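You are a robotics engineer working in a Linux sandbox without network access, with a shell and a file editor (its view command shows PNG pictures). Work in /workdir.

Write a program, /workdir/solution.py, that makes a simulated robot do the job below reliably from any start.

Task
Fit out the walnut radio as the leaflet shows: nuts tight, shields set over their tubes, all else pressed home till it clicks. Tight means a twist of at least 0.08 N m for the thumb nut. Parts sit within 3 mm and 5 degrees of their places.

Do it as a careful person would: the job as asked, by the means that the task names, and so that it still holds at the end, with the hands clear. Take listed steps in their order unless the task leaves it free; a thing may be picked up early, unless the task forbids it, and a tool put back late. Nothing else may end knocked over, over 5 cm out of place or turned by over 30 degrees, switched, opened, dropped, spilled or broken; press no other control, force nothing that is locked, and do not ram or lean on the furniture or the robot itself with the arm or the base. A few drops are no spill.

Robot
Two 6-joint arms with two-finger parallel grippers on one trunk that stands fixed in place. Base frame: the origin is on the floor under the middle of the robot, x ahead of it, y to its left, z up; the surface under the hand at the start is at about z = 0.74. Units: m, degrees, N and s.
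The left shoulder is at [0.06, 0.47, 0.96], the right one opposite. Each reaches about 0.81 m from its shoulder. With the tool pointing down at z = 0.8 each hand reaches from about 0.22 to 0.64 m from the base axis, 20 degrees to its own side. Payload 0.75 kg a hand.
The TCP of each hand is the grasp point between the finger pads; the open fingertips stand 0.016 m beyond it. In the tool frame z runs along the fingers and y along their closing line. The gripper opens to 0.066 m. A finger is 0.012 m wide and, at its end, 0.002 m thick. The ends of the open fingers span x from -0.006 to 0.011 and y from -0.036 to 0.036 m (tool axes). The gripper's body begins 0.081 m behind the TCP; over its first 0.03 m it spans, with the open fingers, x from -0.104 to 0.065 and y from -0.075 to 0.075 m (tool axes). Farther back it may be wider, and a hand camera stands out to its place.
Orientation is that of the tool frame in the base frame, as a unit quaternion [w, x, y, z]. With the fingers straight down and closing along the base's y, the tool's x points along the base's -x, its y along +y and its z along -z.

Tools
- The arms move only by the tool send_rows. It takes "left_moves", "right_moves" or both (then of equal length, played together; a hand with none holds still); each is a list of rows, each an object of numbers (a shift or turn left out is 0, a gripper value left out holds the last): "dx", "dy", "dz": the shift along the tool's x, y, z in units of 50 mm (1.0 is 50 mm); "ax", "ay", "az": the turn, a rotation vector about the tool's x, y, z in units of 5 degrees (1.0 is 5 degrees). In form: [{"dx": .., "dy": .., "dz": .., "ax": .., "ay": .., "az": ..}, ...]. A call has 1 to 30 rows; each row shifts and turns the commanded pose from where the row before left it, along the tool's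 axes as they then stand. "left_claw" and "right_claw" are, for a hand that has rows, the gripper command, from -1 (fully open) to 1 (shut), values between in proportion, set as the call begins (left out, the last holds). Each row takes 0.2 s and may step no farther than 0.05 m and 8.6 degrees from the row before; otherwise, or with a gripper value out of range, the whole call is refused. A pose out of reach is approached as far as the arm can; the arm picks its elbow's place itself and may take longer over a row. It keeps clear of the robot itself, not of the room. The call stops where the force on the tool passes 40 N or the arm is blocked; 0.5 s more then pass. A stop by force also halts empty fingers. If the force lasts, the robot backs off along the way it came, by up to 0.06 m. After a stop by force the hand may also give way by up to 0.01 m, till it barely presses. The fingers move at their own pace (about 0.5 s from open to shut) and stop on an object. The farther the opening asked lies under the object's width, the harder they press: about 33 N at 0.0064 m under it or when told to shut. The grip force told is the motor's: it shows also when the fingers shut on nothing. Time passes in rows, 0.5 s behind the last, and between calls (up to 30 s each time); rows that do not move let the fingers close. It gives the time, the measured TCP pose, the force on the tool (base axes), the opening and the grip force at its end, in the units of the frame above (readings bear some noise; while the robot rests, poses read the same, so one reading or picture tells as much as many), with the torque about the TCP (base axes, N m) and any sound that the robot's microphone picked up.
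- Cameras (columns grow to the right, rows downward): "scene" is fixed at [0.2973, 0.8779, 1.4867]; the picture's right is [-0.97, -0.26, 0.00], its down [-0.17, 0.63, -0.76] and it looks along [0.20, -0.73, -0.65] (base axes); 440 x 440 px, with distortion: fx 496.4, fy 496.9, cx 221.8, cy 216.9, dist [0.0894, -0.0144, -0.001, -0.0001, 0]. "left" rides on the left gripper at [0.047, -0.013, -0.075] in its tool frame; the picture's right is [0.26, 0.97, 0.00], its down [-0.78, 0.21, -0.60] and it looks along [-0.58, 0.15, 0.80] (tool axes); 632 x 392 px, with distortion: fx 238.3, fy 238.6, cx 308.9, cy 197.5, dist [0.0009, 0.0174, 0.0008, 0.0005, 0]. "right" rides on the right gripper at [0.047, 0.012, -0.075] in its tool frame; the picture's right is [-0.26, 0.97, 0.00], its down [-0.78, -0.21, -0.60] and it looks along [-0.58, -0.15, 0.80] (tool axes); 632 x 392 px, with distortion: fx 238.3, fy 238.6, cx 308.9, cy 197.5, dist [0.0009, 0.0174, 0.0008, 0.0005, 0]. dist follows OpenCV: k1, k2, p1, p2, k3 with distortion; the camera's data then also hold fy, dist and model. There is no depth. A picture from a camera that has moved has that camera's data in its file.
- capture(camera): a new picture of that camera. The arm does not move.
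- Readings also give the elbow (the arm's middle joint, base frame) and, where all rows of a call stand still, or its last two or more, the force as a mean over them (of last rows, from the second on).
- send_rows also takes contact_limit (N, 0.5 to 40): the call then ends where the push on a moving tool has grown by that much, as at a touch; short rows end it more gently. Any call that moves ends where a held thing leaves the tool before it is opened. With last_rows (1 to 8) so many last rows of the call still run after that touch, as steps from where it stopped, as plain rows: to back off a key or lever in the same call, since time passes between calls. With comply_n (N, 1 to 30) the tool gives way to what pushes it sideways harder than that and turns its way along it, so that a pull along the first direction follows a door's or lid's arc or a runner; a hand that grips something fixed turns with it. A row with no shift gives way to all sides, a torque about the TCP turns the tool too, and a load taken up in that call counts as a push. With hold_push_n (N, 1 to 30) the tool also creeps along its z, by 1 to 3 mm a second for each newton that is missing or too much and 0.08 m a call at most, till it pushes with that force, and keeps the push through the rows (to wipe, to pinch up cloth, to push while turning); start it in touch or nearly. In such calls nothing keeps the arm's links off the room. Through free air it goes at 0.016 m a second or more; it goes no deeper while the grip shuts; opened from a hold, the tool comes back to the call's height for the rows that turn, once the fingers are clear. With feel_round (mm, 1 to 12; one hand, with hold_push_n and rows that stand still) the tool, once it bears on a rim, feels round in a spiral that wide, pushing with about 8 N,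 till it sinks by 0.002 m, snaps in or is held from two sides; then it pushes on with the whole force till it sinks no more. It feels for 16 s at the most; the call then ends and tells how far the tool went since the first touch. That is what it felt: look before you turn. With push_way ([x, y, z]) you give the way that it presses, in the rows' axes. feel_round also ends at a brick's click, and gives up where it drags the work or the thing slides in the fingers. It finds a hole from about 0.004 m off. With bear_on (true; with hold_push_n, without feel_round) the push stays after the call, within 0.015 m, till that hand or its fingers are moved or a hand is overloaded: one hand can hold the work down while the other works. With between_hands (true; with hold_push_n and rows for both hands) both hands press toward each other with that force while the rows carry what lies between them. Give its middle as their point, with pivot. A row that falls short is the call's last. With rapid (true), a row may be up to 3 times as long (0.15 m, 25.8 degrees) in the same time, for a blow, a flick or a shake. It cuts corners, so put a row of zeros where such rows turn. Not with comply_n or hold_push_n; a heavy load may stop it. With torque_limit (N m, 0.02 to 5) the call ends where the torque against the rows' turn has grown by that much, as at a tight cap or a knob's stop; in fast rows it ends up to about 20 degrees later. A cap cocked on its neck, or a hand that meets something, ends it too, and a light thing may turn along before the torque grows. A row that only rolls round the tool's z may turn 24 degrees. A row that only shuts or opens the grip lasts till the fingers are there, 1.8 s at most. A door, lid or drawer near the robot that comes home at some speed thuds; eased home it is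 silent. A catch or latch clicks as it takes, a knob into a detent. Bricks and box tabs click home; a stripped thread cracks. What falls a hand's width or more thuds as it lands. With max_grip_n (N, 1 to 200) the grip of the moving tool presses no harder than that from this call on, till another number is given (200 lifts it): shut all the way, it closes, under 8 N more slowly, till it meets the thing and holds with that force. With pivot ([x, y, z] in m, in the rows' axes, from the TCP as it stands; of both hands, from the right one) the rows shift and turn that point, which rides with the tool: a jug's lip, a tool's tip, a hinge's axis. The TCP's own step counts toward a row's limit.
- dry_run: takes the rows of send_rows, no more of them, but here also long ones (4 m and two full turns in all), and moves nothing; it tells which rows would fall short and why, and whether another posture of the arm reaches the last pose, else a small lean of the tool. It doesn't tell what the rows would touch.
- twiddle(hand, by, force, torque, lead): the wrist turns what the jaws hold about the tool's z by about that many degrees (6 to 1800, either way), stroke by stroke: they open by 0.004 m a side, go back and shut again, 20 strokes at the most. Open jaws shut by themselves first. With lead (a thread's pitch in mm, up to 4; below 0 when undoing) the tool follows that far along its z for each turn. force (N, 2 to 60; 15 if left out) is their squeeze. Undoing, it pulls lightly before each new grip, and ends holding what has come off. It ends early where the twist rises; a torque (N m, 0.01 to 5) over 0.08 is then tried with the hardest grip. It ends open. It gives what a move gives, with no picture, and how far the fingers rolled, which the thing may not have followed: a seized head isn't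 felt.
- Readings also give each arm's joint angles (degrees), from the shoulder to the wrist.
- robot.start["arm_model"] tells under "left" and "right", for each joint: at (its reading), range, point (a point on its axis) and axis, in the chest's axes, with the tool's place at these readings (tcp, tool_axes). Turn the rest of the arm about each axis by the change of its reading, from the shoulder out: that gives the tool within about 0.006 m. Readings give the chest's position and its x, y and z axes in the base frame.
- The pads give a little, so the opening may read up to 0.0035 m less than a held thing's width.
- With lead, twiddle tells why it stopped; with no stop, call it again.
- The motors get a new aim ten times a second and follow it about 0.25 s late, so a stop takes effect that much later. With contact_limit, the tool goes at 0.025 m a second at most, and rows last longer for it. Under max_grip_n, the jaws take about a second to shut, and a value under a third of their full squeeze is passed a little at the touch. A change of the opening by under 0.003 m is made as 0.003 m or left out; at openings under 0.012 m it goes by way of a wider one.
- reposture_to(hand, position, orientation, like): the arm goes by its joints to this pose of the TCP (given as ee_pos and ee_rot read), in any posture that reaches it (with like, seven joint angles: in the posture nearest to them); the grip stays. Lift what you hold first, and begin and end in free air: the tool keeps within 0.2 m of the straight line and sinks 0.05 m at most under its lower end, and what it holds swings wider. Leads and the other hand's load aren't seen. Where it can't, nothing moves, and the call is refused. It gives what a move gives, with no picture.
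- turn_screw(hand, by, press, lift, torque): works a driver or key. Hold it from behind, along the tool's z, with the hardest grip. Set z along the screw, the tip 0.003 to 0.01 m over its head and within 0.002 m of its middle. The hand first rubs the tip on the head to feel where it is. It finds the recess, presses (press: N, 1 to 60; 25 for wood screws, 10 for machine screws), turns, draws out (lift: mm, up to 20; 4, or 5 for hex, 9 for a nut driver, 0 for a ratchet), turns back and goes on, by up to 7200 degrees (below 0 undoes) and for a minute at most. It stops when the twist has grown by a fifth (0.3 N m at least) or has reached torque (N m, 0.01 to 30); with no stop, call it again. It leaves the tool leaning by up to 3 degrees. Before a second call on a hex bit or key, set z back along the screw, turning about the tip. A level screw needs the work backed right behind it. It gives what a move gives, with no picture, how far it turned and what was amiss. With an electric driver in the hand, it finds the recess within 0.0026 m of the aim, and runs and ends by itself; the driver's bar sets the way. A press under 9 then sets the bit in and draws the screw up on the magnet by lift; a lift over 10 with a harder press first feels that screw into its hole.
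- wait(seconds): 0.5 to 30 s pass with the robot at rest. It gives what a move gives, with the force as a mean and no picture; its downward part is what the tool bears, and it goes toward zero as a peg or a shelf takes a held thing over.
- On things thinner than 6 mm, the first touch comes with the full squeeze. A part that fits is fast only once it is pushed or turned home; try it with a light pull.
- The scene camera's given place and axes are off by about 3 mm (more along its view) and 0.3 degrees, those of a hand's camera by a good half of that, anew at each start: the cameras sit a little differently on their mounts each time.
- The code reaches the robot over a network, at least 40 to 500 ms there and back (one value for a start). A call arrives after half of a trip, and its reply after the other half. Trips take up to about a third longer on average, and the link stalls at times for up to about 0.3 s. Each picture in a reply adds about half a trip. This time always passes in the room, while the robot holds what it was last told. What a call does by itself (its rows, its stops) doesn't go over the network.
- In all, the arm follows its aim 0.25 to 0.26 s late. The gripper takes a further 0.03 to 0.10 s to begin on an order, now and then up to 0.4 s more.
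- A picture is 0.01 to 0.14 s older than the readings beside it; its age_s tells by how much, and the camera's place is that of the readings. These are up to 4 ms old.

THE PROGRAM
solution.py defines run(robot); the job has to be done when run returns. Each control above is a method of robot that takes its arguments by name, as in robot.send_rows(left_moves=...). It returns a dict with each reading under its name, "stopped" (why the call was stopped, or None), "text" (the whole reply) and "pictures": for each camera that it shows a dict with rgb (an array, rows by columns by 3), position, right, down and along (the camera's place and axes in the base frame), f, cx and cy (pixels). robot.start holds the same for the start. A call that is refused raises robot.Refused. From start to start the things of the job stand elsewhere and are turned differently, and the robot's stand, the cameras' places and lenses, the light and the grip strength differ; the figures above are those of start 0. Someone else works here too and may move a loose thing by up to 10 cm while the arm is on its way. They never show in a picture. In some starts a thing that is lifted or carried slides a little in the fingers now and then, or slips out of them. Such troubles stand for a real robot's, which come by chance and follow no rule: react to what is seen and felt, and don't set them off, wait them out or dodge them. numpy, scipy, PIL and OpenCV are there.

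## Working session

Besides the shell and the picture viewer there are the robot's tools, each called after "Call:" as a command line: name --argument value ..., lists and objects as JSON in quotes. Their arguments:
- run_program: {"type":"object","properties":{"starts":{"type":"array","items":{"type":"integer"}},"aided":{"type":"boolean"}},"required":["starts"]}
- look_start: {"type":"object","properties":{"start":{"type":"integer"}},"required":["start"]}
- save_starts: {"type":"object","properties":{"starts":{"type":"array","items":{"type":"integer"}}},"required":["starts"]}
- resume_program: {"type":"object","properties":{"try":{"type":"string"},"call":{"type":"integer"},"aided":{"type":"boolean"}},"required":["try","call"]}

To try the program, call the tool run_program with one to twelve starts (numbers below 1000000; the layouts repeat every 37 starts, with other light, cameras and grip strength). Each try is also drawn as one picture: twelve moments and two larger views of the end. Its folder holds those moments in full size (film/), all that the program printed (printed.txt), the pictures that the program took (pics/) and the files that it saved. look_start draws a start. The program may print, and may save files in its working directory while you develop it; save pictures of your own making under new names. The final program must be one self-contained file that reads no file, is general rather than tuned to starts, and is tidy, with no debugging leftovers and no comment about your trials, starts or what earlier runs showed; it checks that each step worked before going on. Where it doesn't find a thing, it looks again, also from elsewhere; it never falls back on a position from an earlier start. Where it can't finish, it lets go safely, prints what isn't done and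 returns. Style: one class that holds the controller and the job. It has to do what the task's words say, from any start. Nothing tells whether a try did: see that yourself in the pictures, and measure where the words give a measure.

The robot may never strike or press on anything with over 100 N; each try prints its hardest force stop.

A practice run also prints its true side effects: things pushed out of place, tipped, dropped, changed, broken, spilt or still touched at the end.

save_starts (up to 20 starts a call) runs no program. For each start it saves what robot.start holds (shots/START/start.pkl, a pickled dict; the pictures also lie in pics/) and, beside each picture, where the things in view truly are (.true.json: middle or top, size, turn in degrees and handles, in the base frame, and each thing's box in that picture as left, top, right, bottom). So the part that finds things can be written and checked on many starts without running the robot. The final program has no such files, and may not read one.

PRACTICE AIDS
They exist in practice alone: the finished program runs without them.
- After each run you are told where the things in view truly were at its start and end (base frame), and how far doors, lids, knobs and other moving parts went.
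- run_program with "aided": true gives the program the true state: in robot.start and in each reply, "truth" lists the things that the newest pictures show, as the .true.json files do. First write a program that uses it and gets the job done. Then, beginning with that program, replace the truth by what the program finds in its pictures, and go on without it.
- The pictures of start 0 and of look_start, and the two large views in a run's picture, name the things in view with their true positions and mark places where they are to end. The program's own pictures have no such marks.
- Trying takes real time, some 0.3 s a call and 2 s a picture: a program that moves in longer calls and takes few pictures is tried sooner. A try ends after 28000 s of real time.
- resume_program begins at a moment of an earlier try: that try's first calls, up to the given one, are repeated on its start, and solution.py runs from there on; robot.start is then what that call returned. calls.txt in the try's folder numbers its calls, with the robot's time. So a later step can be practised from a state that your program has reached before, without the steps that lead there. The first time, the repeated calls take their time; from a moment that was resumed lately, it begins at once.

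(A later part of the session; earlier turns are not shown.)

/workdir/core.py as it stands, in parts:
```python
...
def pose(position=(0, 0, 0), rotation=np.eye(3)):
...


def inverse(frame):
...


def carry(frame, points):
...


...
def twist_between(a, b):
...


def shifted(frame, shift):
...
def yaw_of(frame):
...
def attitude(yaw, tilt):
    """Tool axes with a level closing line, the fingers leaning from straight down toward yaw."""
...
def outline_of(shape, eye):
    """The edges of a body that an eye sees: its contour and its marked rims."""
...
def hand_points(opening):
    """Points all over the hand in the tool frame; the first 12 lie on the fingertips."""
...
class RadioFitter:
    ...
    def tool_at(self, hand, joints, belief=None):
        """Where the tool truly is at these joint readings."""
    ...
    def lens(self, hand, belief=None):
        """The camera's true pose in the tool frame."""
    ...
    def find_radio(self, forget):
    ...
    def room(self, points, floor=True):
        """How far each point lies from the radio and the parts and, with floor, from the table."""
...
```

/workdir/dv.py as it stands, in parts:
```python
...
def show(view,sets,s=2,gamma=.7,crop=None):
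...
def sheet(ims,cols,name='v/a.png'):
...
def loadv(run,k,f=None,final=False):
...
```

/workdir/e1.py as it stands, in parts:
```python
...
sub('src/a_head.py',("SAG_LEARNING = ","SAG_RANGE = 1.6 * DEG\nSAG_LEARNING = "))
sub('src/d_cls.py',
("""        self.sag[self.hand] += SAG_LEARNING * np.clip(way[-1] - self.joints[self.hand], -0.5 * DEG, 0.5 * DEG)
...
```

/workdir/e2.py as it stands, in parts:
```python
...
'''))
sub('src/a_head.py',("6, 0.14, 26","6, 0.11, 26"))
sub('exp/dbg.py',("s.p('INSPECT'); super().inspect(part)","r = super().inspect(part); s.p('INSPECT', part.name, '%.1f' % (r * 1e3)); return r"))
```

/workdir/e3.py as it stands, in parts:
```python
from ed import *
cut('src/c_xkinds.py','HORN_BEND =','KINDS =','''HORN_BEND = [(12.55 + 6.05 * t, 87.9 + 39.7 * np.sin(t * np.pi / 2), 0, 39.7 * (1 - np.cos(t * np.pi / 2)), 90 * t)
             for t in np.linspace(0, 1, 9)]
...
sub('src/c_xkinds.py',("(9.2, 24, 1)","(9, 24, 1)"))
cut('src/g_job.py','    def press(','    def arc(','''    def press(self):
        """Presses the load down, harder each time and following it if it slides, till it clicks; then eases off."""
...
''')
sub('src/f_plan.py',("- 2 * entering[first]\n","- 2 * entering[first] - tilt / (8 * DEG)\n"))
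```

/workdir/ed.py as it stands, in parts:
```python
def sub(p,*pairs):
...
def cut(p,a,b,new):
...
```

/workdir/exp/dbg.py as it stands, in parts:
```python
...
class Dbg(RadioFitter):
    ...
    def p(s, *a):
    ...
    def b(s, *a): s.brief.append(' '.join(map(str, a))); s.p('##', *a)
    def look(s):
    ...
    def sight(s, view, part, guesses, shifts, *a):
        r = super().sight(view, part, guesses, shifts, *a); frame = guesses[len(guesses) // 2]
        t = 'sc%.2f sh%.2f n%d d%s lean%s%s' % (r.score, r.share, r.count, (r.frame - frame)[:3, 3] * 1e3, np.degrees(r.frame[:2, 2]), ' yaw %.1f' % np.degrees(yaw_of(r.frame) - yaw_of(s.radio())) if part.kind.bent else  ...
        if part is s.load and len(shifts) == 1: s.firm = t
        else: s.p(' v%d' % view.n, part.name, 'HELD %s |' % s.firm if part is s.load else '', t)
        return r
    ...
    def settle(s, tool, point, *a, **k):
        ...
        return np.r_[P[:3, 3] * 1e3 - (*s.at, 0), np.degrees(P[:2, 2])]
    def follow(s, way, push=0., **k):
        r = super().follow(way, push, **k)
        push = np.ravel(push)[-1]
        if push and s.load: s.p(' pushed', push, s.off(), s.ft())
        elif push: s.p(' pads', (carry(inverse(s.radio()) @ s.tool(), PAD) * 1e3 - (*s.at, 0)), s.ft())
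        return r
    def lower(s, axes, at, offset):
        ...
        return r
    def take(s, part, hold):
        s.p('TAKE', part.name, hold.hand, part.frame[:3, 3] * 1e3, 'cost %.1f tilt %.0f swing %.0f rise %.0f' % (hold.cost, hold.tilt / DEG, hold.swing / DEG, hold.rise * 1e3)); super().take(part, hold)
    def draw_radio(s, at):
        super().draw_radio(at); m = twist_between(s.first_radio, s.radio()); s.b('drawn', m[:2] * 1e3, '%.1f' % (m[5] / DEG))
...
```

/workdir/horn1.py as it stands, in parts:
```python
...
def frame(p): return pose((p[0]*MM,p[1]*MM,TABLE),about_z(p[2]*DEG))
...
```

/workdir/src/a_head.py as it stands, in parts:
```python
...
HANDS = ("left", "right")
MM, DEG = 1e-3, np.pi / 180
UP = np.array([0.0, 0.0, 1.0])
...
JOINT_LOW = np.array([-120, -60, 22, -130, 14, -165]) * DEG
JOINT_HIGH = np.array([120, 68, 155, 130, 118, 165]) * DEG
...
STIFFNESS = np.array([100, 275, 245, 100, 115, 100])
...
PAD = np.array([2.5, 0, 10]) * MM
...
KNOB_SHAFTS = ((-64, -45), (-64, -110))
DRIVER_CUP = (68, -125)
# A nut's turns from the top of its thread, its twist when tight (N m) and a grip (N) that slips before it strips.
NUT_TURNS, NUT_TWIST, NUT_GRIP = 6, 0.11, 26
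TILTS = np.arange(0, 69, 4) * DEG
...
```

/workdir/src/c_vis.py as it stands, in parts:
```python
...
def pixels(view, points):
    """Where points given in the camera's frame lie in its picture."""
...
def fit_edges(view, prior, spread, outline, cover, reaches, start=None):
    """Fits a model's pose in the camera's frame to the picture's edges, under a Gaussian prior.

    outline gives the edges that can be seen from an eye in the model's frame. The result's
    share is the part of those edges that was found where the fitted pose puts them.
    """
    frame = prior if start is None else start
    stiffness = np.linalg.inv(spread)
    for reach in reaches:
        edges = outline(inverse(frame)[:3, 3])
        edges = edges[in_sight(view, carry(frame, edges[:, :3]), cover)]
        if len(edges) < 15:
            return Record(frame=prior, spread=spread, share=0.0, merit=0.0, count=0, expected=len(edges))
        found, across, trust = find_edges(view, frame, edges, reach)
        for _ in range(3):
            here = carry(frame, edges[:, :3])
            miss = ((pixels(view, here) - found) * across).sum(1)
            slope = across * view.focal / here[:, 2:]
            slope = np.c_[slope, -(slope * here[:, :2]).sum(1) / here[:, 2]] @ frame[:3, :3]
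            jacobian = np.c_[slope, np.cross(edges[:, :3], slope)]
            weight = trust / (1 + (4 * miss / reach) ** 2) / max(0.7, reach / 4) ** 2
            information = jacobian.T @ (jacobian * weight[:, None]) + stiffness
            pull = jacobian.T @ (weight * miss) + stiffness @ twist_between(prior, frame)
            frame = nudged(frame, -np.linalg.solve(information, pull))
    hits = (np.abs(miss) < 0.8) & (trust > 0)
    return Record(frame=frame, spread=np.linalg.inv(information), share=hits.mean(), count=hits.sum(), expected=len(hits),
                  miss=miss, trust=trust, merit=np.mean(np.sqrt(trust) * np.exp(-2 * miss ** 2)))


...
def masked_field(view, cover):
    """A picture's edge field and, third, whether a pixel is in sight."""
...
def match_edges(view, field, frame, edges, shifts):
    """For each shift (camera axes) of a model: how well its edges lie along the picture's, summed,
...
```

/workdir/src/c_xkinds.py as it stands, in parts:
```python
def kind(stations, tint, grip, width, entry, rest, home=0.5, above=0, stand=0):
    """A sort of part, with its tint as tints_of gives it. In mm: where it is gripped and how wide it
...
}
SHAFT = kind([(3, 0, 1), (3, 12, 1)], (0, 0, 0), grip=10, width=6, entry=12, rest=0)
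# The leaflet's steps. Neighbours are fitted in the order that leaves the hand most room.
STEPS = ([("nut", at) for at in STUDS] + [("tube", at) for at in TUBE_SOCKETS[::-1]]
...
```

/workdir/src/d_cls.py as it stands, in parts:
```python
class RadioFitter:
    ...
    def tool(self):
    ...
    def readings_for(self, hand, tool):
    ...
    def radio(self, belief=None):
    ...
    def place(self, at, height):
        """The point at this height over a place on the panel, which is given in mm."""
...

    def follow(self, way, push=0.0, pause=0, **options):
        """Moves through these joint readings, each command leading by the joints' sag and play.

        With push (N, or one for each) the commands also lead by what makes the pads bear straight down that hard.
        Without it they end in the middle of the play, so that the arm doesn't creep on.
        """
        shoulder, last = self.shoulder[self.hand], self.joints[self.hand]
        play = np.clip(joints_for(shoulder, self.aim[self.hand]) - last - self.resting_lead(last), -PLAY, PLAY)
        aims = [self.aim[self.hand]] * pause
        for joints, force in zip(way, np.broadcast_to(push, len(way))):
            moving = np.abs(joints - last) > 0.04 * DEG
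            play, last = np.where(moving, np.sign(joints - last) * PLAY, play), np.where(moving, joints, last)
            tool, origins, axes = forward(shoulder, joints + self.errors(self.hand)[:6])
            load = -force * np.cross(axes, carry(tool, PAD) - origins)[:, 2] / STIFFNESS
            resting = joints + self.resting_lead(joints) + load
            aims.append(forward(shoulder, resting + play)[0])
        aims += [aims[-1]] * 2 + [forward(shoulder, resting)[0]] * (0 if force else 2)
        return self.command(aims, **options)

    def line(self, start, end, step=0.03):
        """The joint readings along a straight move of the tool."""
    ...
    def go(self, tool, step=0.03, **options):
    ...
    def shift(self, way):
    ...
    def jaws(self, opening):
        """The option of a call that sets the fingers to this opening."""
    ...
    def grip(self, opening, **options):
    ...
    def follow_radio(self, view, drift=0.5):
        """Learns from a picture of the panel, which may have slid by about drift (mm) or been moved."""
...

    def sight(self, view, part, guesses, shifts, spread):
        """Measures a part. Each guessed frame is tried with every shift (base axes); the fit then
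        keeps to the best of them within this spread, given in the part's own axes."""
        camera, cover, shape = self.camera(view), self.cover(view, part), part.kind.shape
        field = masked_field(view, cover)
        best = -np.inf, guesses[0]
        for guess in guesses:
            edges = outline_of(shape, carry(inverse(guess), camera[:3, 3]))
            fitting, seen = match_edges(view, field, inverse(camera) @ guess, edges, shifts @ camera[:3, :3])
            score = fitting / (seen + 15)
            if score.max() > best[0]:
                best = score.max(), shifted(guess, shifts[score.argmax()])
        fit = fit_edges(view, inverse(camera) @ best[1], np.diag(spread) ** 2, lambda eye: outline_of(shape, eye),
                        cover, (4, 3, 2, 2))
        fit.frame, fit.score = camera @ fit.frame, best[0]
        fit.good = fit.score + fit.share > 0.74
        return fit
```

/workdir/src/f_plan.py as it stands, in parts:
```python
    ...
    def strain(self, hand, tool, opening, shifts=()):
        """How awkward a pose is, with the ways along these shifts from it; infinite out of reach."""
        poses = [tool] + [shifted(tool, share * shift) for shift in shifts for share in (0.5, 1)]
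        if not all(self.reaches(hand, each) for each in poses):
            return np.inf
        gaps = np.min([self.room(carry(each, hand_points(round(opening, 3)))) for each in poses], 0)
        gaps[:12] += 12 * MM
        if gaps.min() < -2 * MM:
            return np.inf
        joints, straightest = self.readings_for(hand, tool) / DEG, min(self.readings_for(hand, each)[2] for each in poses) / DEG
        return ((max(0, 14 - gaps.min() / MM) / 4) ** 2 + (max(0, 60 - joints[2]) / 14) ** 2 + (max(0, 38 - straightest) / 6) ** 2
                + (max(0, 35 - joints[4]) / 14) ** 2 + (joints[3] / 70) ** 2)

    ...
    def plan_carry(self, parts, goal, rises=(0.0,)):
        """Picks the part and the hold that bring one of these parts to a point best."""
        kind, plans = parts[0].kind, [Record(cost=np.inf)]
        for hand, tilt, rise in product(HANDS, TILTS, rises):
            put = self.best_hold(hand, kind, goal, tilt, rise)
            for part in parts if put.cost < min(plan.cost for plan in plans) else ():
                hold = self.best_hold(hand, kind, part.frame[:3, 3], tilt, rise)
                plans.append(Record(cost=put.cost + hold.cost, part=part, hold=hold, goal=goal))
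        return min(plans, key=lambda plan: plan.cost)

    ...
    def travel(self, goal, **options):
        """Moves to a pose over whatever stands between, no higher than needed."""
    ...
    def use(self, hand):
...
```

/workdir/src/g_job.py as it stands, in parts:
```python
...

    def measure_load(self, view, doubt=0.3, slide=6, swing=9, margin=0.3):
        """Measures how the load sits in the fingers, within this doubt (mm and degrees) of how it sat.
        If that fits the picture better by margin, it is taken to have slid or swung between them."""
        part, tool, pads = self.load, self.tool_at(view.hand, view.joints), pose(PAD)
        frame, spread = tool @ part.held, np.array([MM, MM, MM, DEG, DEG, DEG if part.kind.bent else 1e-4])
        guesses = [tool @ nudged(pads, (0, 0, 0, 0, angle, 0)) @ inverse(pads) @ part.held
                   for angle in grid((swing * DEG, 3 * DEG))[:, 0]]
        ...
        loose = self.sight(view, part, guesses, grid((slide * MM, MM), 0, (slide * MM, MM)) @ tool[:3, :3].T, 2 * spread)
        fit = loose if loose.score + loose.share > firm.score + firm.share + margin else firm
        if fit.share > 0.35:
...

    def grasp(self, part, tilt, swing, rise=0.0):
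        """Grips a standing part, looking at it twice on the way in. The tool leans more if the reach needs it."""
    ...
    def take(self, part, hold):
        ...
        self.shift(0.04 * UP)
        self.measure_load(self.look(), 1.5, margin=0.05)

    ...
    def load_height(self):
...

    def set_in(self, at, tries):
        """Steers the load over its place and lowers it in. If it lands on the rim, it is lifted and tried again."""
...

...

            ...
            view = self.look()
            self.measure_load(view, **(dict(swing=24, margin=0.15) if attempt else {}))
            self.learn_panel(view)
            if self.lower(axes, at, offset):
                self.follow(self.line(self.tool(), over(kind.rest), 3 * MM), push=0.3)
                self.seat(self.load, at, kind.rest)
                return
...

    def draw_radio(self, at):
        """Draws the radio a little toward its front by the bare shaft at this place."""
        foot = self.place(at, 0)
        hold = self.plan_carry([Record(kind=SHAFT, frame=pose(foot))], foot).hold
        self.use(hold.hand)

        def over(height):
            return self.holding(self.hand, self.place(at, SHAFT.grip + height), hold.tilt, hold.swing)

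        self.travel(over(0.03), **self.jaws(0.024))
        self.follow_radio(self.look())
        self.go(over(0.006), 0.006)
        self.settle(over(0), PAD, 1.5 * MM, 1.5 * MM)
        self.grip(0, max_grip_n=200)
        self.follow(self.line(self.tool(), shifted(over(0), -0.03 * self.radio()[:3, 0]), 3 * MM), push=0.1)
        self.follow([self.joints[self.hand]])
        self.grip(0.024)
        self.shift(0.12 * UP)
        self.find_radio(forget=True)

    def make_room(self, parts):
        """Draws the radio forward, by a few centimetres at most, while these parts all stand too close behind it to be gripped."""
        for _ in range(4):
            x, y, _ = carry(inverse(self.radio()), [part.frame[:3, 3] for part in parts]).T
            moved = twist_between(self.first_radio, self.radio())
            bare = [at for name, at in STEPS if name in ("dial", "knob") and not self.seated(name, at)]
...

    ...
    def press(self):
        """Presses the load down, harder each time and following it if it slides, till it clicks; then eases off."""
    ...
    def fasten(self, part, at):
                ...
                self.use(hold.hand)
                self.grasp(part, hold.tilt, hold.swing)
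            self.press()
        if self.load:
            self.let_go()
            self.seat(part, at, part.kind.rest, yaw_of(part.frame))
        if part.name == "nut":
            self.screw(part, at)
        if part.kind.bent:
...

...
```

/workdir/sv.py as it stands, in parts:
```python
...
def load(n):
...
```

```bash
cd /workdir; cat > e4.py <<'E'
from ed import *
sub('src/c_vis.py',('miss=miss, trust=trust, merit','merit'),
('''    share is the part of those edges that was found where the fitted pose puts them.
''','''    share is the part of those edges that was found where the fitted pose puts them; its merit
    also weighs how clear and how near they are.
'''))
cut('src/d_cls.py','    def sight(self',None,'''    def sight(self, view, part, guesses, shifts, spread):
        """Measures a part. Each guessed frame is tried with every shift (base axes); fits then start from
        the best few of them and keep within this spread, given in the part's own axes."""
        camera, cover, shape = self.camera(view), self.cover(view, part), part.kind.shape
        field, starts, fits = masked_field(view, cover), [], []

        def scores(frame, shifts):
            edges = outline_of(shape, inverse(frame)[:3, 3])
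            fitting, seen = match_edges(view, field, frame, edges, shifts)
            return fitting / (seen + 15)

        for guess in guesses:
            score = scores(inverse(camera) @ guess, shifts @ camera[:3, :3])
            for _ in range(min(3, len(shifts))):
                best = shifts[score.argmax()]
                starts.append((score.max(), inverse(camera) @ shifted(guess, best)))
                score[np.linalg.norm(shifts - best, axis=1) < 2.5 * MM] = -1
        for _, start in sorted(starts, key=lambda start: -start[0])[:6]:
            fit = fit_edges(view, start, np.diag(spread) ** 2, lambda eye: outline_of(shape, eye), cover, (4, 3, 2, 2))
            fit.score, fit.frame = scores(fit.frame, np.zeros((1, 3)))[0], camera @ fit.frame
            fit.worth, fit.good = fit.score + 0.7 * fit.merit, fit.score + fit.share > 0.76
            fits.append(fit)
        return max(fits, key=lambda fit: fit.worth)
''')
sub('src/d_cls.py',
('def follow(self, way, push=0.0, pause=0, **options):','def follow(self, way, push=0.0, toward=-UP, pause=0, **options):'),
('the pads bear straight down that hard.','the pads bear that hard, down or toward.'),
('load = -force * np.cross(axes, carry(tool, PAD) - origins)[:, 2] / STIFFNESS','load = force * np.cross(axes, carry(tool, PAD) - origins) @ toward / STIFFNESS'))
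sub('src/f_plan.py',
('''                + (max(0, 35 - joints[4]) / 14) ** 2 + (joints[3] / 70) ** 2)''','''                + (max(0, 35 - joints[4]) / 14) ** 2 + (joints[3] / 70) ** 2 + (max(0, 6 - spare) / 2) ** 2)'''),
('''        joints, straightest = self.readings_for(hand, tool) / DEG, min(self.readings_for(hand, each)[2] for each in poses) / DEG
''','''        every = np.array([self.readings_for(hand, each) for each in poses])
        joints, straightest, spare = every[0] / DEG, every[:, 2].min() / DEG, np.minimum(every - JOINT_LOW, JOINT_HIGH - every).min() / DEG
'''),
('for hand, tilt, rise in product(HANDS, TILTS, rises):','for hand, tilt, rise in product(HANDS, TILTS[:None if kind.bent else -2], rises):'))
sub('src/g_job.py',
('swing=9, margin=0.3):','swing=9, margin=0.11):'),
('loose.score + loose.share > firm.score + firm.share + margin','loose.worth > firm.worth + margin'),
('1.5, margin=0.05)','1.5, margin=0.03)'),
('dict(swing=24, margin=0.15)','dict(swing=24, margin=0.07)'),
('''    def set_in(self, at, tries):''','''    def sink(self, tool):
        """Lets the load down to this pose, in which it rests; tells by a look whether it got there."""
        level = self.load.kind.rest + 3.5 * MM
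        self.follow(self.line(self.tool(), tool, 3 * MM), push=0.3)
        if self.load_height() > level - MM:
            self.follow([self.readings_for(self.hand, tool)], push=5)
        self.measure_load(self.look(), margin=0.16)
        return self.load_height() < level

    def set_in(self, at, tries):'''),
('''            if self.lower(axes, at, offset):
                self.follow(self.line(self.tool(), over(kind.rest), 3 * MM), push=0.3)
''','''            if self.lower(axes, at, offset) and self.sink(over(kind.rest)):
'''),
('''                self.grasp(part, hold.tilt, hold.swing)
            self.press()
''','''                self.grasp(part, hold.tilt, hold.swing)
                if np.linalg.norm(part.frame[:3, 3] - self.place(at, part.kind.rest)) > 5 * MM:
                    part.seat = None
                    self.shift(0.03 * UP)
                    raise RuntimeError("it stood on the rim")
            self.press()
'''))
cut('src/g_job.py','    def draw_radio','    def make_room','''    def draw_radio(self, at):
        """Draws the radio a little toward its front by the bare shaft at this place, with one finger behind it."""
        way, point = -self.radio()[:3, 0], self.place(at, SHAFT_GRIP)
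        holds = [(hand, attitude(yaw_of(self.radio()) + side * 90 * DEG, tilt)) for hand, side, tilt in product(HANDS, (1, -1), TILTS)]
        hand, axes = min(holds, key=lambda hold: hold[1][2, 2] + self.strain(hold[0], pose(point - hold[1] @ PAD, hold[1]), 0.024, [0.03 * way]))
        self.use(hand)

        def over(height):
            return pose(self.place(at, SHAFT_GRIP + height) - axes @ PAD, axes)

        self.travel(over(0.03), **self.jaws(0.024))
        self.follow_radio(self.look())
        self.go(over(0.006), 0.006)
        self.settle(over(0), PAD, 1.5 * MM, 1.5 * MM)
        self.grip(0, max_grip_n=200)
        for force in (12, 16, 19, 22, 25, 28, 30, 30):
            drawn = (self.tool() - over(0))[:3, 3] @ way
            if drawn > 0.018 or self.follow([self.readings_for(hand, shifted(over(0), (drawn + 0.005) * way))], force, way):
                break
        self.follow([self.joints[hand]])
        self.grip(0.024)
        self.shift(0.12 * UP)
        self.find_radio(forget=True)

''')
sub('src/c_xkinds.py',('SHAFT = kind([(3, 0, 1), (3, 12, 1)], (0, 0, 0), grip=10, width=6, entry=12, rest=0)\n',''))
sub('src/a_head.py',('DRIVER_CUP = (68, -125)\n','DRIVER_CUP = (68, -125)\nSHAFT_GRIP = 9 * MM\n'))
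sub('exp/dbg.py',('def follow(s, way, push=0., **k):\n        r = super().follow(way, push, **k)','def follow(s, way, push=0., *a, **k):\n        r = super().follow(way, push, *a, **k)'),
("t = 'sc%.2f sh%.2f n%d d%s lean%s%s' % (r.score, r.share, r.count,","t = 'w%.2f sc%.2f sh%.2f d%s lean%s%s' % (r.worth, r.score, r.share,"),
("    def take(s, part, hold):","""    def sink(s, tool):
        r = super().sink(tool)
        if not r: s.b('stuck', s.load.name, '%.1f' % (s.load_height() * 1e3))
        return r
    def measure_load(s, view, *a, **k):
        H = s.load.held; r = super().measure_load(view, *a, **k); D = twist_between(pose(PAD), s.load.held @ inverse(H) @ pose(PAD))
        if np.linalg.norm(D[:3]) > 2.5 * MM or abs(D[4]) > 3 * DEG: s.b('slid', 'v%d' % view.n, s.load.name, '%.0f,%.0f,%.0f' % (D[0] * 1e3, D[2] * 1e3, D[4] / DEG))
        return r
    def take(s, part, hold):"""))
E
python3 e4.py; ./mk.sh f1; for r in 031_start14 031_start7; do python3 pl2.py $r & done; wait
```

```text
031_start7 nR0/12 nR0/12 tL7/40 tL5/28 tL4/20 tL3/16 sL4/24 sL4/20 yL7/32 gL5/8 rL7/36 dR6/44 dR3/28 kR2/20 k-- dR1/20 hR24/68
031_start14 nR0/12 nR0/8 tR7/44 tLr15/16 tL10/48 tL7/40 sL26/56 sL7/44 yL11/52 gL9/36 rL9/40 dR5/40 dR3/24 kR0/8 kR0/0 dR1/20 hR10/36
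```

Call:
run_program --starts '[7,15,3,5]' --aided true

```text
start 7: the program ran to its end; ended at 2134 s after 865 calls; force stops 0; side effects: none; picture: runs/034_start7/film.png
truly, at the start (base frame, m): walnut radio middle [0.478, 0.035, 0.78], turned -89.0 degrees; tube shield middle [0.597, 0.257, 0.79], turned -66.0 degrees; tube shield middle [0.625, 0.396, 0.79], turned -68.0 degrees; thumb nut middle [0.578, -0.33, 0.747], turned -109.0 degrees; thumb nut middle [0.503, -0.332, 0.747], turned -96.0 degrees; radio tube middle [0.431, 0.362, 0.791], turned -86.0 degrees; radio tube middle [0.501, 0.367, 0.791], turned -86.0 degrees; radio tube middle [0.436, 0.292, 0.791], turned -86.0 degrees; radio tube middle [0.506, 0.297, 0.791], turned -86.0 degrees; red coil middle [0.737, 0.36, 0.771], turned -119.0 degrees; green coil middle [0.356, 0.39, 0.771], turned -114.0 degrees; yellow coil middle [0.483, 0.463, 0.771], turned -78.0 degrees; tuning dial middle [0.402, -0.191, 0.752], turned -109.0 degrees; tuning dial middle [0.365, -0.283, 0.752], turned -108.0 degrees; small knob middle [0.633, -0.07, 0.752], turned -88.0 degrees; small knob middle [0.569, -0.165, 0.752], turned -70.0 degrees
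truly, at the end (base frame, m): walnut radio middle [0.448, 0.03, 0.78], turned -98.0 degrees; tube shield middle [0.531, 0.14, 0.85], turned -101.0 degrees; tube shield middle [0.522, 0.08, 0.85], turned -121.0 degrees; thumb nut middle [0.424, -0.106, 0.815], turned -108.0 degrees; thumb nut middle [0.432, -0.056, 0.815], turned -78.0 degrees; radio tube middle [0.504, -0.043, 0.845], turned -80.0 degrees; radio tube middle [0.531, 0.141, 0.845], turned -103.0 degrees; radio tube middle [0.513, 0.018, 0.845], turned -146.0 degrees; red coil middle [0.462, 0.121, 0.831], turned -129.0 degrees; yellow coil middle [0.444, -0.002, 0.831], turned -89.0 degrees; tuning dial middle [0.4, 0.153, 0.813], turned -157.0 degrees; tuning dial middle [0.389, 0.079, 0.813], turned -137.0 degrees; small knob middle [0.367, -0.069, 0.813], turned -55.0 degrees; small knob middle [0.377, -0.005, 0.813], turned -75.0 degrees; horn driver middle [0.496, -0.103, 0.823], turned -69.0 degrees; horn middle [0.456, -0.096, 0.922], turned -101.0 degrees
done 17 survey v14-25 17 42s;slid v72 tube -2,0,6;TROUBLE 302 tube: it didn't click;survey v75-86 17 35s;slid v171 dial 4,-6,3;TROUBLE 636 knob: something is in the way;survey v177-188 17 27s;slid v195 knob 0,-1,9;drawn [-11.2  -3.6] -3.6;drawn [-29.8  -4.1] -9.5;miss knob;slid v215 driver 1,5,-0;slid v224 horn -0,-0,4

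start 15: the program ran to its end; ended at 2455 s after 945 calls; force stops 0; side effects: none; picture: runs/034_start15/film.png
truly, at the start (base frame, m): walnut radio middle [0.545, 0.049, 0.78], turned -90.0 degrees; tube shield middle [0.587, 0.277, 0.79], turned -83.0 degrees; tube shield middle [0.669, 0.326, 0.79], turned -88.0 degrees; thumb nut middle [0.57, -0.278, 0.747], turned -66.0 degrees; thumb nut middle [0.465, -0.354, 0.747], turned -92.0 degrees; radio tube middle [0.349, 0.342, 0.791], turned -82.0 degrees; radio tube middle [0.419, 0.351, 0.791], turned -82.0 degrees; radio tube middle [0.359, 0.272, 0.791], turned -82.0 degrees; radio tube middle [0.428, 0.282, 0.791], turned -82.0 degrees; red coil middle [0.567, 0.375, 0.771], turned -89.0 degrees; green coil middle [0.508, 0.32, 0.771], turned -76.0 degrees; yellow coil middle [0.549, 0.427, 0.771], turned -89.0 degrees; tuning dial middle [0.453, -0.169, 0.752], turned -88.0 degrees; tuning dial middle [0.377, -0.211, 0.752], turned -109.0 degrees; small knob middle [0.528, -0.169, 0.752], turned -84.0 degrees; small knob middle [0.634, -0.248, 0.752], turned -104.0 degrees
truly, at the end (base frame, m): walnut radio middle [0.547, 0.05, 0.78], turned -90.0 degrees; tube shield middle [0.612, 0.171, 0.85], turned -92.0 degrees; tube shield middle [0.614, 0.109, 0.85], turned -108.0 degrees; thumb nut middle [0.544, -0.038, 0.815], turned -17.0 degrees; thumb nut middle [0.544, -0.088, 0.815], turned -45.0 degrees; radio tube middle [0.614, -0.014, 0.845], turned -44.0 degrees; radio tube middle [0.613, 0.048, 0.845], turned -48.0 degrees; red coil middle [0.547, 0.142, 0.831], turned -112.0 degrees; green coil middle [0.547, 0.08, 0.831], turned -96.0 degrees; yellow coil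 middle [0.548, 0.018, 0.831], turned -96.0 degrees; tuning dial middle [0.481, 0.164, 0.813], turned -40.0 degrees; tuning dial middle [0.481, 0.089, 0.813], turned -141.0 degrees; small knob middle [0.482, 0.004, 0.813], turned -69.0 degrees; small knob middle [0.482, -0.061, 0.813], turned -81.0 degrees; horn driver middle [0.614, -0.075, 0.823], turned -58.0 degrees; horn middle [0.733, -0.251, 0.84], turned -10.0 degrees
done 16 survey v12-23 17 46s;slid v60 tube 2,-3,-2;slid v69 tube 2,-5,-2;set down dial;TROUBLE 590 dial: it isn't where it was seen;survey v157-168 17 33s;slid v175 dial 5,-7,-3;stuck dial 7.0;slid v176 dial -4,7,9;miss dial;slid v177 dial -0,1,5;miss dial;miss dial;TROUBLE 674 dial: it won't go into its place;set down dial;survey v181-192 17 33s;slid v222 driver -2,1,-1;TROUBLE 828 horn: no hand can bring it to its place;survey v231-242 17 20s;TROUBLE 858 horn: no hand can bring it to its place;survey v244-255 17 20s;TROUBLE 886 horn: no hand can bring it to its place;survey v258-269 17 15s;TROUBLE 916 horn: no hand can bring it to its place;survey v271-282 17 17s;TROUBLE 944 horn: no hand can bring it to its place;GAVE UP the horn can't be fitted

start 3: the program ran to its end; ended at 2409 s after 889 calls; force stops 0; side effects: none; picture: runs/034_start3/film.png
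truly, at the start (base frame, m): walnut radio middle [0.565, 0.041, 0.78], turned -90.0 degrees; tube shield middle [0.557, 0.289, 0.79], turned -114.0 degrees; tube shield middle [0.632, 0.397, 0.79], turned -53.0 degrees; thumb nut middle [0.514, -0.289, 0.747], turned -106.0 degrees; thumb nut middle [0.415, -0.377, 0.747], turned -63.0 degrees; radio tube middle [0.381, 0.321, 0.791], turned -87.0 degrees; radio tube middle [0.451, 0.324, 0.791], turned -87.0 degrees; radio tube middle [0.384, 0.251, 0.791], turned -87.0 degrees; radio tube middle [0.454, 0.254, 0.791], turned -87.0 degrees; red coil middle [0.731, 0.392, 0.771], turned -59.0 degrees; green coil middle [0.413, 0.401, 0.771], turned -68.0 degrees; yellow coil middle [0.53, 0.413, 0.771], turned -82.0 degrees; tuning dial middle [0.391, -0.161, 0.752], turned -52.0 degrees; tuning dial middle [0.368, -0.26, 0.752], turned -67.0 degrees; small knob middle [0.467, -0.204, 0.752], turned -68.0 degrees; small knob middle [0.538, -0.168, 0.752], turned -83.0 degrees
truly, at the end (base frame, m): walnut radio middle [0.568, 0.041, 0.78], turned -89.0 degrees; tube shield middle [0.632, 0.165, 0.85], turned -153.0 degrees; tube shield middle [0.634, 0.103, 0.85], turned -138.0 degrees; thumb nut middle [0.567, -0.047, 0.815], turned -127.0 degrees; thumb nut middle [0.568, -0.097, 0.815], turned -79.0 degrees; radio tube middle [0.634, 0.041, 0.845], turned -135.0 degrees; radio tube middle [0.636, -0.021, 0.845], turned -178.0 degrees; red coil middle [0.566, 0.133, 0.831], turned -71.0 degrees; green coil middle [0.568, 0.071, 0.831], turned -141.0 degrees; yellow coil middle [0.569, 0.009, 0.831], turned -162.0 degrees; tuning dial middle [0.5, 0.155, 0.813], turned 19.0 degrees; tuning dial middle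 [0.502, 0.08, 0.813], turned -95.0 degrees; small knob middle [0.505, -0.07, 0.813], turned -60.0 degrees; small knob middle [0.504, -0.005, 0.813], turned -68.0 degrees; horn driver middle [0.637, -0.082, 0.823], turned -110.0 degrees; horn middle [0.598, -0.081, 0.922], turned -92.0 degrees
done 17 survey v11-22 17 57s;miss nut;slid v62 tube -1,9,5;set down tube;slid v63 tube -3,-4,-0;slid v75 tube 1,-3,-2;slid v153 dial 4,-6,-1;miss horn;slid v198 horn 0,-0,-4;>> 859 pop

start 5: the program ran to its end; ended at 1843 s after 827 calls; force stops 0; side effects: none; picture: runs/034_start5/film.png
truly, at the start (base frame, m): walnut radio middle [0.519, 0.043, 0.78], turned -94.0 degrees; tube shield middle [0.676, 0.265, 0.79], turned -87.0 degrees; tube shield middle [0.644, 0.393, 0.79], turned -69.0 degrees; thumb nut middle [0.547, -0.265, 0.747], turned -82.0 degrees; thumb nut middle [0.558, -0.334, 0.747], turned -62.0 degrees; radio tube middle [0.429, 0.365, 0.791], turned -88.0 degrees; radio tube middle [0.499, 0.368, 0.791], turned -88.0 degrees; radio tube middle [0.432, 0.295, 0.791], turned -88.0 degrees; radio tube middle [0.502, 0.298, 0.791], turned -88.0 degrees; red coil middle [0.733, 0.439, 0.771], turned -57.0 degrees; green coil middle [0.359, 0.399, 0.771], turned -116.0 degrees; yellow coil middle [0.495, 0.451, 0.771], turned -128.0 degrees; tuning dial middle [0.329, -0.086, 0.752], turned -108.0 degrees; tuning dial middle [0.436, -0.2, 0.752], turned -129.0 degrees; small knob middle [0.515, -0.166, 0.752], turned -88.0 degrees; small knob middle [0.503, -0.274, 0.752], turned -88.0 degrees
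truly, at the end (base frame, m): walnut radio middle [0.521, 0.044, 0.78], turned -93.0 degrees; tube shield middle [0.59, 0.1, 0.85], turned -145.0 degrees; tube shield middle [0.592, 0.162, 0.85], turned -105.0 degrees; thumb nut middle [0.513, -0.044, 0.815], turned -65.0 degrees; thumb nut middle [0.51, -0.094, 0.815], turned -76.0 degrees; radio tube middle [0.584, -0.023, 0.845], turned -148.0 degrees; radio tube middle [0.587, 0.039, 0.845], turned -154.0 degrees; red coil middle [0.525, 0.136, 0.831], turned -74.0 degrees; green coil middle [0.522, 0.074, 0.831], turned -175.0 degrees; yellow coil middle [0.519, 0.012, 0.831], turned 145.0 degrees; tuning dial middle [0.461, 0.162, 0.813], turned -82.0 degrees; tuning dial middle [0.457, 0.087, 0.813], turned -64.0 degrees; small knob middle [0.453, 0.002, 0.813], turned -70.0 degrees; small knob middle [0.45, -0.063, 0.813], turned -66.0 degrees; horn driver middle [0.581, -0.084, 0.823], turned -88.0 degrees; horn middle [0.541, -0.083, 0.922], turned -92.0 degrees
done 17 survey v13-24 17 52s;TROUBLE 498 green coil: something is in the way;set down green coil;survey v130-141 17 39s;slid v144 green coil -0,-3,-0;slid v145 green coil -1,-5,-0;slid v166 dial 3,-5,5
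```

```bash
cd /workdir; L(){ awk -v a=$2 -v b=$3 '$1>=a && $1<=b' runs/$1/log.txt | grep -v -E "search|panel v" | cut -c1-175; echo; }; L 034_start7 278 302; L 034_start7 626 636; L 034_start5 484 498;  L 034_start15 572 590
```

```text
 278  v69 tube HELD w0.99 sc0.63 sh0.66 d[ 1.6  0.5 -0.2] lean[-0.1 -0.9] | w1.01 sc0.65 sh0.68 d[0.4 0.1 2.6] lean[-1.3 -1.1]
 280  v70 tube HELD w0.77 sc0.54 sh0.47 d[-0.1  0.2  0.1] lean[-0.2  0.3] | w0.87 sc0.53 sh0.67 d[-1.2  0.7  2.7] lean[-1.1  1.1]
 282  v71 tube HELD w0.76 sc0.51 sh0.54 d[-0.   0.1 -0.1] lean[0.1 0.3] | w0.82 sc0.51 sh0.65 d[-1.1  0.7  2.6] lean[-1.1  0.7]
 284  v72 tube HELD w0.84 sc0.55 sh0.63 d[-0.2 -0.1  0. ] lean[ 0.1 -0.1] | w0.95 sc0.58 sh0.72 d[-3.1  2.9  0.9] lean[ 3.6 -4.4]
 284 ## slid v72 tube -2,0,6
 287  settled in 3 [-0.3  0.3 -1.7]
 288  pushed 0.1 [-0.2  2.1 10.1 -0.2 -0.3] F[ 3 -3  0] T0.03 w34.3 g33
 288 LOWER tube [0. 0.] True
 289  pushed 0.3 [ 0.6 -0.1 10.1 -0.4  0.2] F[-5  4  2] T-0.02 w34.3 g33
 290  pushed 5 [ 0.5  0.5  3.9 -0.1  0. ] F[-1  1  2] T-0.02 w34.3 g33
 291  v73 tube HELD w0.68 sc0.42 sh0.51 d[-0.3 -0.1  0.1] lean[-0.1  0.1] | w0.79 sc0.48 sh0.66 d[ 0.9 -1.3  1.9] lean[-3.9  3.8]
 292  pushed 8 [-1.1  1.4  0.8 -0.1 -0. ] F[ 4 -3  7] T0.03 w34.3 g33
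 293  pushed 14 [-0.8  1.8 -0.4  0.  -0. ] F[-2  1 14] T0.00 w34.3 g34
 294  pushed 20 [ 0.6  1.  -0.9 -0.5  0. ] F[ 4 -4 20] T0.05 w34.3 g33
 295  pushed 26 [-0.   1.6 -0.6 -0.2 -0. ] F[-1  1 25] T0.02 w34.3 g33
 296  pushed 30 [ 0.1  1.5 -0.6 -0.2  0.2] F[-3  3 28] T0.02 w34.3 g33
 297  pushed 33 [-0.4  1.8 -0.7 -0.1  0. ] F[ 3 -2 32] T0.05 w34.3 g33
 298  pushed 33 [-0.4  1.8 -0.9 -0.1  0. ] F[ 0  1 32] T-0.01 w34.3 g33
 299  pushed 3.0 [-0.8  1.4 -1.2 -0.3 -0.1] F[ 6 -5  7] T0.04 w34.3 g33
 300  pushed 2 [-0.9  1.4 -1.1 -0.3 -0.1] F[ 0 -1  2] T-0.01 w34.1 g33
 302 ## TROUBLE 302 tube: it didn't click

 627  v175 knob  w0.92 sc0.59 sh0.72 d[0.2 0.3 0.3] lean[ 0.1 -0. ]
 636 ## TROUBLE 636 knob: something is in the way

 485  v124 green coil HELD w1.38 sc0.84 sh0.97 d[0.7 0.2 0.1] lean[0.  0.3] | w1.38 sc0.84 sh0.97 d[0.7 0.2 0.1] lean[-0.   0.3]
 488  v125 green coil HELD w1.22 sc0.74 sh0.85 d[-0.1  0.1  0.2] lean[-0.   0.1] | w1.22 sc0.74 sh0.86 d[-0.1  0.2  0.2] lean[-0.   0.1]
 490  v126 green coil HELD w1.27 sc0.77 sh0.85 d[-0.1  0.   0. ] lean[-0.8  0.8] | w1.27 sc0.77 sh0.84 d[-0.1  0.   0. ] lean[-0.8  0.8]
 492  v127 green coil HELD w1.26 sc0.78 sh0.83 d[-0.   0.1  0. ] lean[-0.1  0.2] | w1.26 sc0.78 sh0.83 d[-0.   0.1 -0. ] lean[-0.1  0.1]
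 498 ## TROUBLE 498 green coil: something is in the way

 572  v149 dial HELD w0.86 sc0.46 sh0.78 d[-0.  -0.   0.2] lean[0.1 0.5] | w0.89 sc0.46 sh0.77 d[-0.1 -0.   0.5] lean[0.2 1.1]
 574  v150 dial HELD w0.84 sc0.47 sh0.73 d[-0.1  0.   0. ] lean[0.2 0.3] | w0.86 sc0.47 sh0.70 d[-0.1  0.   0.1] lean[0.7 0.6]
 576  settled in 2 [-0.1  0.  -0.4]
 577  pushed 0.1 [-0.1  1.1  7.8 -0.1  0.2] F[ 2 -2  1] T0.00 w28.8 g33
 577 LOWER dial [0. 0.] True
 578  pushed 0.3 [-0.   1.2  2.4  0.1  0. ] F[-4  3  1] T0.01 w28.8 g34
 579  v151 dial HELD w0.87 sc0.48 sh0.77 d[-0.   0.   0.2] lean[0.1 0.1] | w0.98 sc0.58 sh0.64 d[-3.1  1.2  2.7] lean[ 4.2 -2.7]
 580  pushed 8 [ 0.3  1.3  1.3 -0.1  0. ] F[ 0  0 13] T-0.01 w28.8 g33
 581 >> heard: snap
 581  pushed 14 [ 0.5  1.8  0.4 -0.1  0.1] F[-3  4 20] T0.01 w28.8 g33
 582  pushed 3.0 [0.4 1.6 0.2 0.1 0.1] F[-4  4  8] T0.01 w28.8 g33
 583  pushed 2 [0.4 1.7 0.2 0.1 0.1] F[ 3 -1 10] T0.01 w28.8 g32
 586  v152 dial  w0.86 sc0.51 sh0.68 d[-0.   0.2  2.6] lean[-1.2  0.2]
 586 INSPECT dial 3.6
 587 TRUE dial [-2. -1.  1.] 50.0
 587 STEP 12 dial (-64, 40) t=1575
 587 TAKE dial right [ 384. -224.  740.] cost 3.5 tilt 40 swing -45 rise 0
 590  v154 dial  w0.03 sc0.02 sh0.03 d[-14.9 -16.1   0.1] lean[-0. -0.]
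 590 ## TROUBLE 590 dial: it isn't where it was seen
```

```bash
cd /workdir; sed -n '493,499p' runs/034_start5/calls.txt | cut -c1-260; ls runs/034_start5 | grep -v "^v\|^ck"; L(){ awk -v a=$2 -v b=$3 '$1>=a && $1<=b' runs/$1/log.txt | grep -v -E "search|panel v" | cut -c1-175; echo; }; L 034_start15 630 674 | grep -E "HELD|TAKE|LOWER"; cat > t12.py <<'E'
from dv import *
import sys
ims=[]
for run,k in eval(sys.argv[1]):
    f,v=loadv(run,k); p=f.load; H=p.held; f.measure_load(v,margin=-1); sets=[]
    for held,col in ((H,(255,0,0)),(p.held,(0,255,0))):
        F=inverse(f.lens(v.hand))@held; e=outline_of(p.kind.shape,inverse(F)[:3,3]); uv=pixels(v,carry(F,e[::2,:3])); sets.append((uv,col))
    R=np.ptp(uv,axis=0).max()/2+16
    ims.append(show(v,sets,s=250/R,gamma=.5,crop=((uv.min(0)+uv.max(0))/2,R))[50:-50])
sheet(ims,3)
E
python3 t12.py "[('034_start15',174),('034_start15',175),('034_start15',151),('034_start5',165),('034_start5',166),('034_start3',153)]"
```

```text
493 1224.3 s send_rows
494 1225.9 s send_rows
495 1227.5 s send_rows
496 1229.1 s send_rows
497 1230.7 s send_rows
498 1232.2 s send_rows
499 1233.0 s reposture_to
calls.txt
film
film.png
log.pkl
log.txt
pics
printed.txt
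solution.py
 631  v172 dial HELD w0.61 sc0.38 sh0.54 d[-0.1  0.1  0.1] lean[0.  0.4] | w0.59 sc0.35 sh0.53 d[ 0.8 -0.3 -0. ] lean[-0.4  2.8]
 633  v173 dial HELD w0.66 sc0.43 sh0.61 d[-0.1  0.   0.2] lean[-0.3  0.3] | w0.76 sc0.43 sh0.67 d[ 0.2 -0.2  0.3] lean[-2.1  1. ]
 635  v174 dial HELD w0.68 sc0.43 sh0.59 d[-0.1  0.   0.1] lean[-0.1  0.1] | w0.71 sc0.42 sh0.57 d[ 0.3 -0.3  0.1] lean[-1.8  0.7]
 643 LOWER dial [1.2 0. ] True
 645  v175 dial HELD w0.62 sc0.40 sh0.48 d[ 0.2  0.  -0.2] lean[ 0.3 -0.1] | w0.91 sc0.55 sh0.65 d[-5.9  3.7  3.4] lean[-1.9  2.2]
 647  v176 dial HELD w0.45 sc0.30 sh0.31 d[ 0.  -0.1  0. ] lean[ 1.2 -0.6] | w0.87 sc0.52 sh0.72 d[ 3.9 -2.  -2.7] lean[ 7.5 -7.3]
 654 LOWER dial [0. 1.] False
 656  v177 dial HELD w0.59 sc0.37 sh0.45 d[ 0.4  0.3 -0.6] lean[ 0.7 -0.3] | w0.85 sc0.51 sh0.67 d[-0.5  0.9 -0.4] lean[ 3.6 -4.1]
 662 LOWER dial [ 0. -1.] False
 664  v178 dial HELD w0.79 sc0.47 sh0.67 d[ 0.1 -0.  -0. ] lean[ 0.5 -0.2] | w0.79 sc0.46 sh0.68 d[ 0.5 -0.3 -0.2] lean[-0.1  0.5]
 672 LOWER dial [-2.2  0.5] False
```

View /workdir/v/a.png

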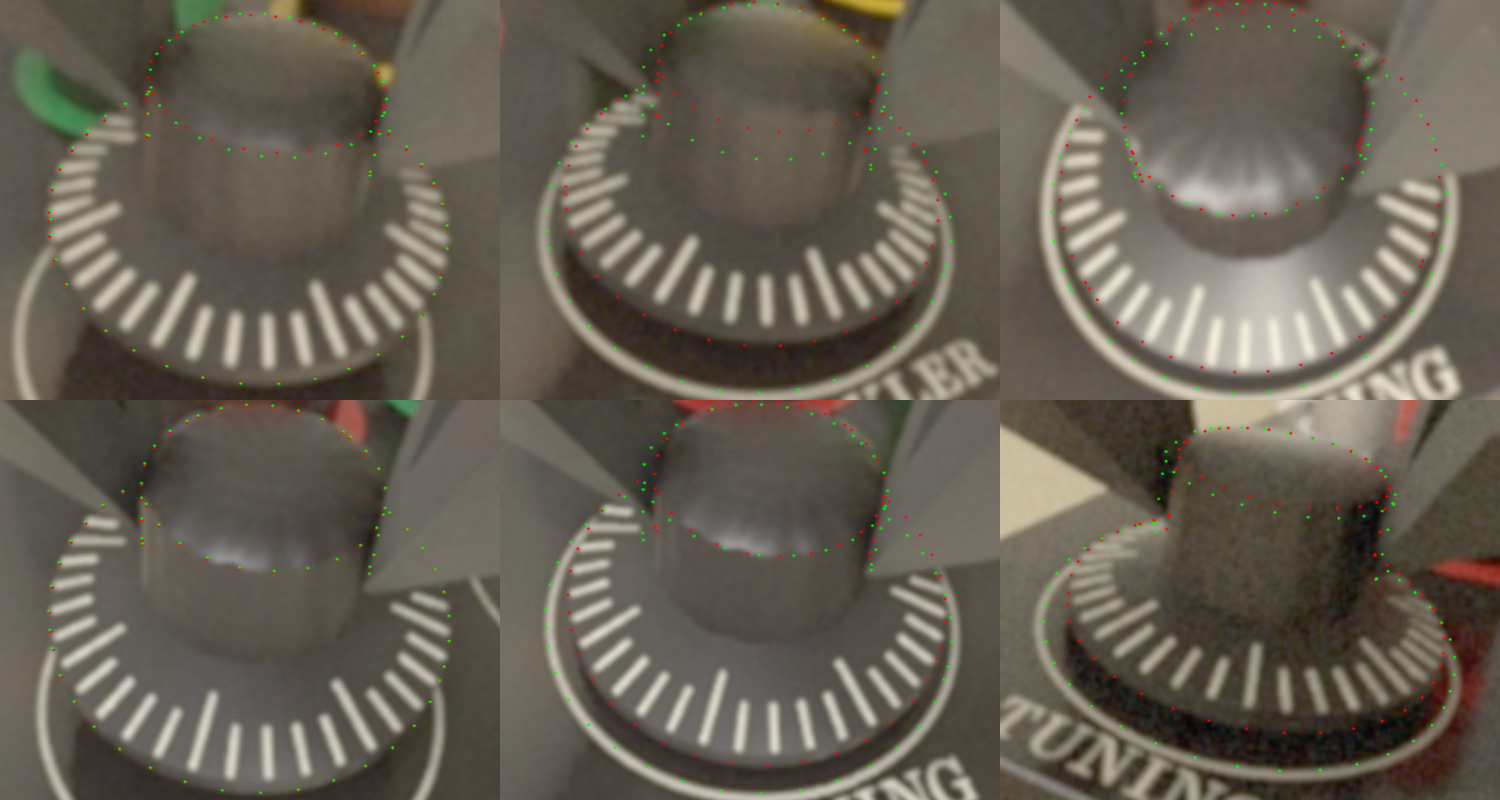

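```bash
cd /workdir; grep -E "^ *(47[6-9]|48[0-9]|49[0-9]|50[0-9]|53[0-9]|54[0-9]|55[0-9]) " runs/034_start5/log.txt | grep -E "TAKE|settled|pushed|LOWER|panel" | cut -c1-130; grep -E "^ *(62[0-9]|66[0-9]) .*TAKE" runs/034_start7/log.txt;  cat > t13.py <<'E'
from dv import *
np.set_printoptions(precision=1,suppress=True)
ims=[]
for run,k in (('034_start5',127),('034_start7',175)):
    f,v=loadv(run,k); T=f.tool_at(v.hand,v.joints); f.joints[v.hand]=v.joints; print(run,v.hand,v.joints/DEG,carry(inverse(f.radio()),T[:3,3])*1e3,'tilt',np.degrees(np.arccos(-T[2,2])))
    P=hand_points(round(v.opening,3))
    for dz in (0,4,8,12,16,20):
        g=f.room(carry(shifted(T,-dz*MM*UP),P))[12:]; print(dz,'%.1f'%(g.min()*1e3),P[12:][g.argmin()]*1e3,carry(inverse(f.radio())@shifted(T,-dz*MM*UP),P[12:][g.argmin()])*1e3)
    ims.append(show(v,[],s=1.2))
sheet(ims,2)
E
python3 t13.py
```

```text
 476 TAKE green coil left [363. 400. 740.] cost 5.1 tilt 12 swing 30 rise 0
 482  settled in 1 [-0.7 -0.2  1.2]
 488  panel v125 True 0.89 n336 tool shift [ 0.  -0.1  0. ]
 490  panel v126 True 0.87 n313 tool shift [0.  0.1 0. ]
 492  panel v127 True 0.86 n313 tool shift [ 0.1 -0.   0. ]
 504  pushed 0.5 [-148.6   47.   -60.8   -0.3    0.2] F[-1  3  7] T-0.02 w32.5 g30
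 505  pushed 2 [-148.6   46.9  -60.9   -0.2    0.3] F[-1  2  6] T-0.02 w32.5 g29
 509  panel v129 True 0.86 n466 tool shift [ 0.1  0.8 -0. ]
 534 TAKE green coil left [378. 127. 740.] cost 4.0 tilt 12 swing 0 rise 0
 541  settled in 1 [0.5 0.2 0.9]
 546  panel v145 True 0.90 n339 tool shift [ 0.2 -0.3  0. ]
 548  panel v146 True 0.88 n322 tool shift [ 0.2 -0.   0. ]
 550  panel v147 True 0.90 n322 tool shift [-0.  0.  0.]
 556  settled in 6 [ 0.9 -0.1 -1.4]
 557  pushed 0.1 [ 0.9 -0.9 10.7  0.   0.1] F[ 4 -3  1] T0.03 w32.5 g29
 558  pushed 0.1 [ 0.3  1.1  2.4 -0.1  0. ] F[-4  4 -1] T0.00 w32.5 g30
 558 LOWER green coil [1.2 0. ] True
 559  pushed 0.3 [0.1 0.7 1.6 0.1 0.1] F[-7  6  0] T-0.02 w32.5 g29
 623 TAKE knob right [ 582. -167.  740.] cost 1.2 tilt 20 swing 0 rise 0
 664 TAKE knob right [ 582. -167.  740.] cost 1.5 tilt 12 swing 15 rise 0
034_start5 left [-40.1  50.5  46.8  -1.4  70.4   0.5] [ 4.2 29.9 70.8] tilt 12.368395158124455
0 22.7 [  0.   24.5 -16. ] [16.6 51.3 86.5]
4 20.8 [ -8.   16.5 -20. ] [17.1 40.7 88.1]
8 22.5 [  0.   24.5 -28. ] [14.5 52.9 90.2]
12 20.0 [-28.   28.5 -48. ] [ 35.2  41.9 111.7]
16 17.8 [-28.   28.5 -48. ] [ 35.2  41.9 107.7]
20 15.3 [-20.   40.5 -56. ] [ 35.   57.2 109.8]
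034_start7 right [30.7 50.7 65.8 -0.6 47.2 -1. ] [  90.3 -200.2  -16.9] tilt 19.970666683703882
0 12.7 [ 16.   41.5 -28. ] [  48.6 -176.     4.1]
4 12.0 [ 16.   41.5 -28. ] [  48.6 -176.     0.1]
8 10.5 [ 16.   45.5 -36. ] [  44.3 -173.9    3.6]
12 9.9 [ 16.   45.5 -36. ] [  44.3 -173.9   -0.4]
16 8.8 [ 12.   45.5 -40. ] [  46.4 -172.7    0.7]
20 3.9 [ 12.  -29.5  -4. ] [  93.6 -232.1  -37.3]
```

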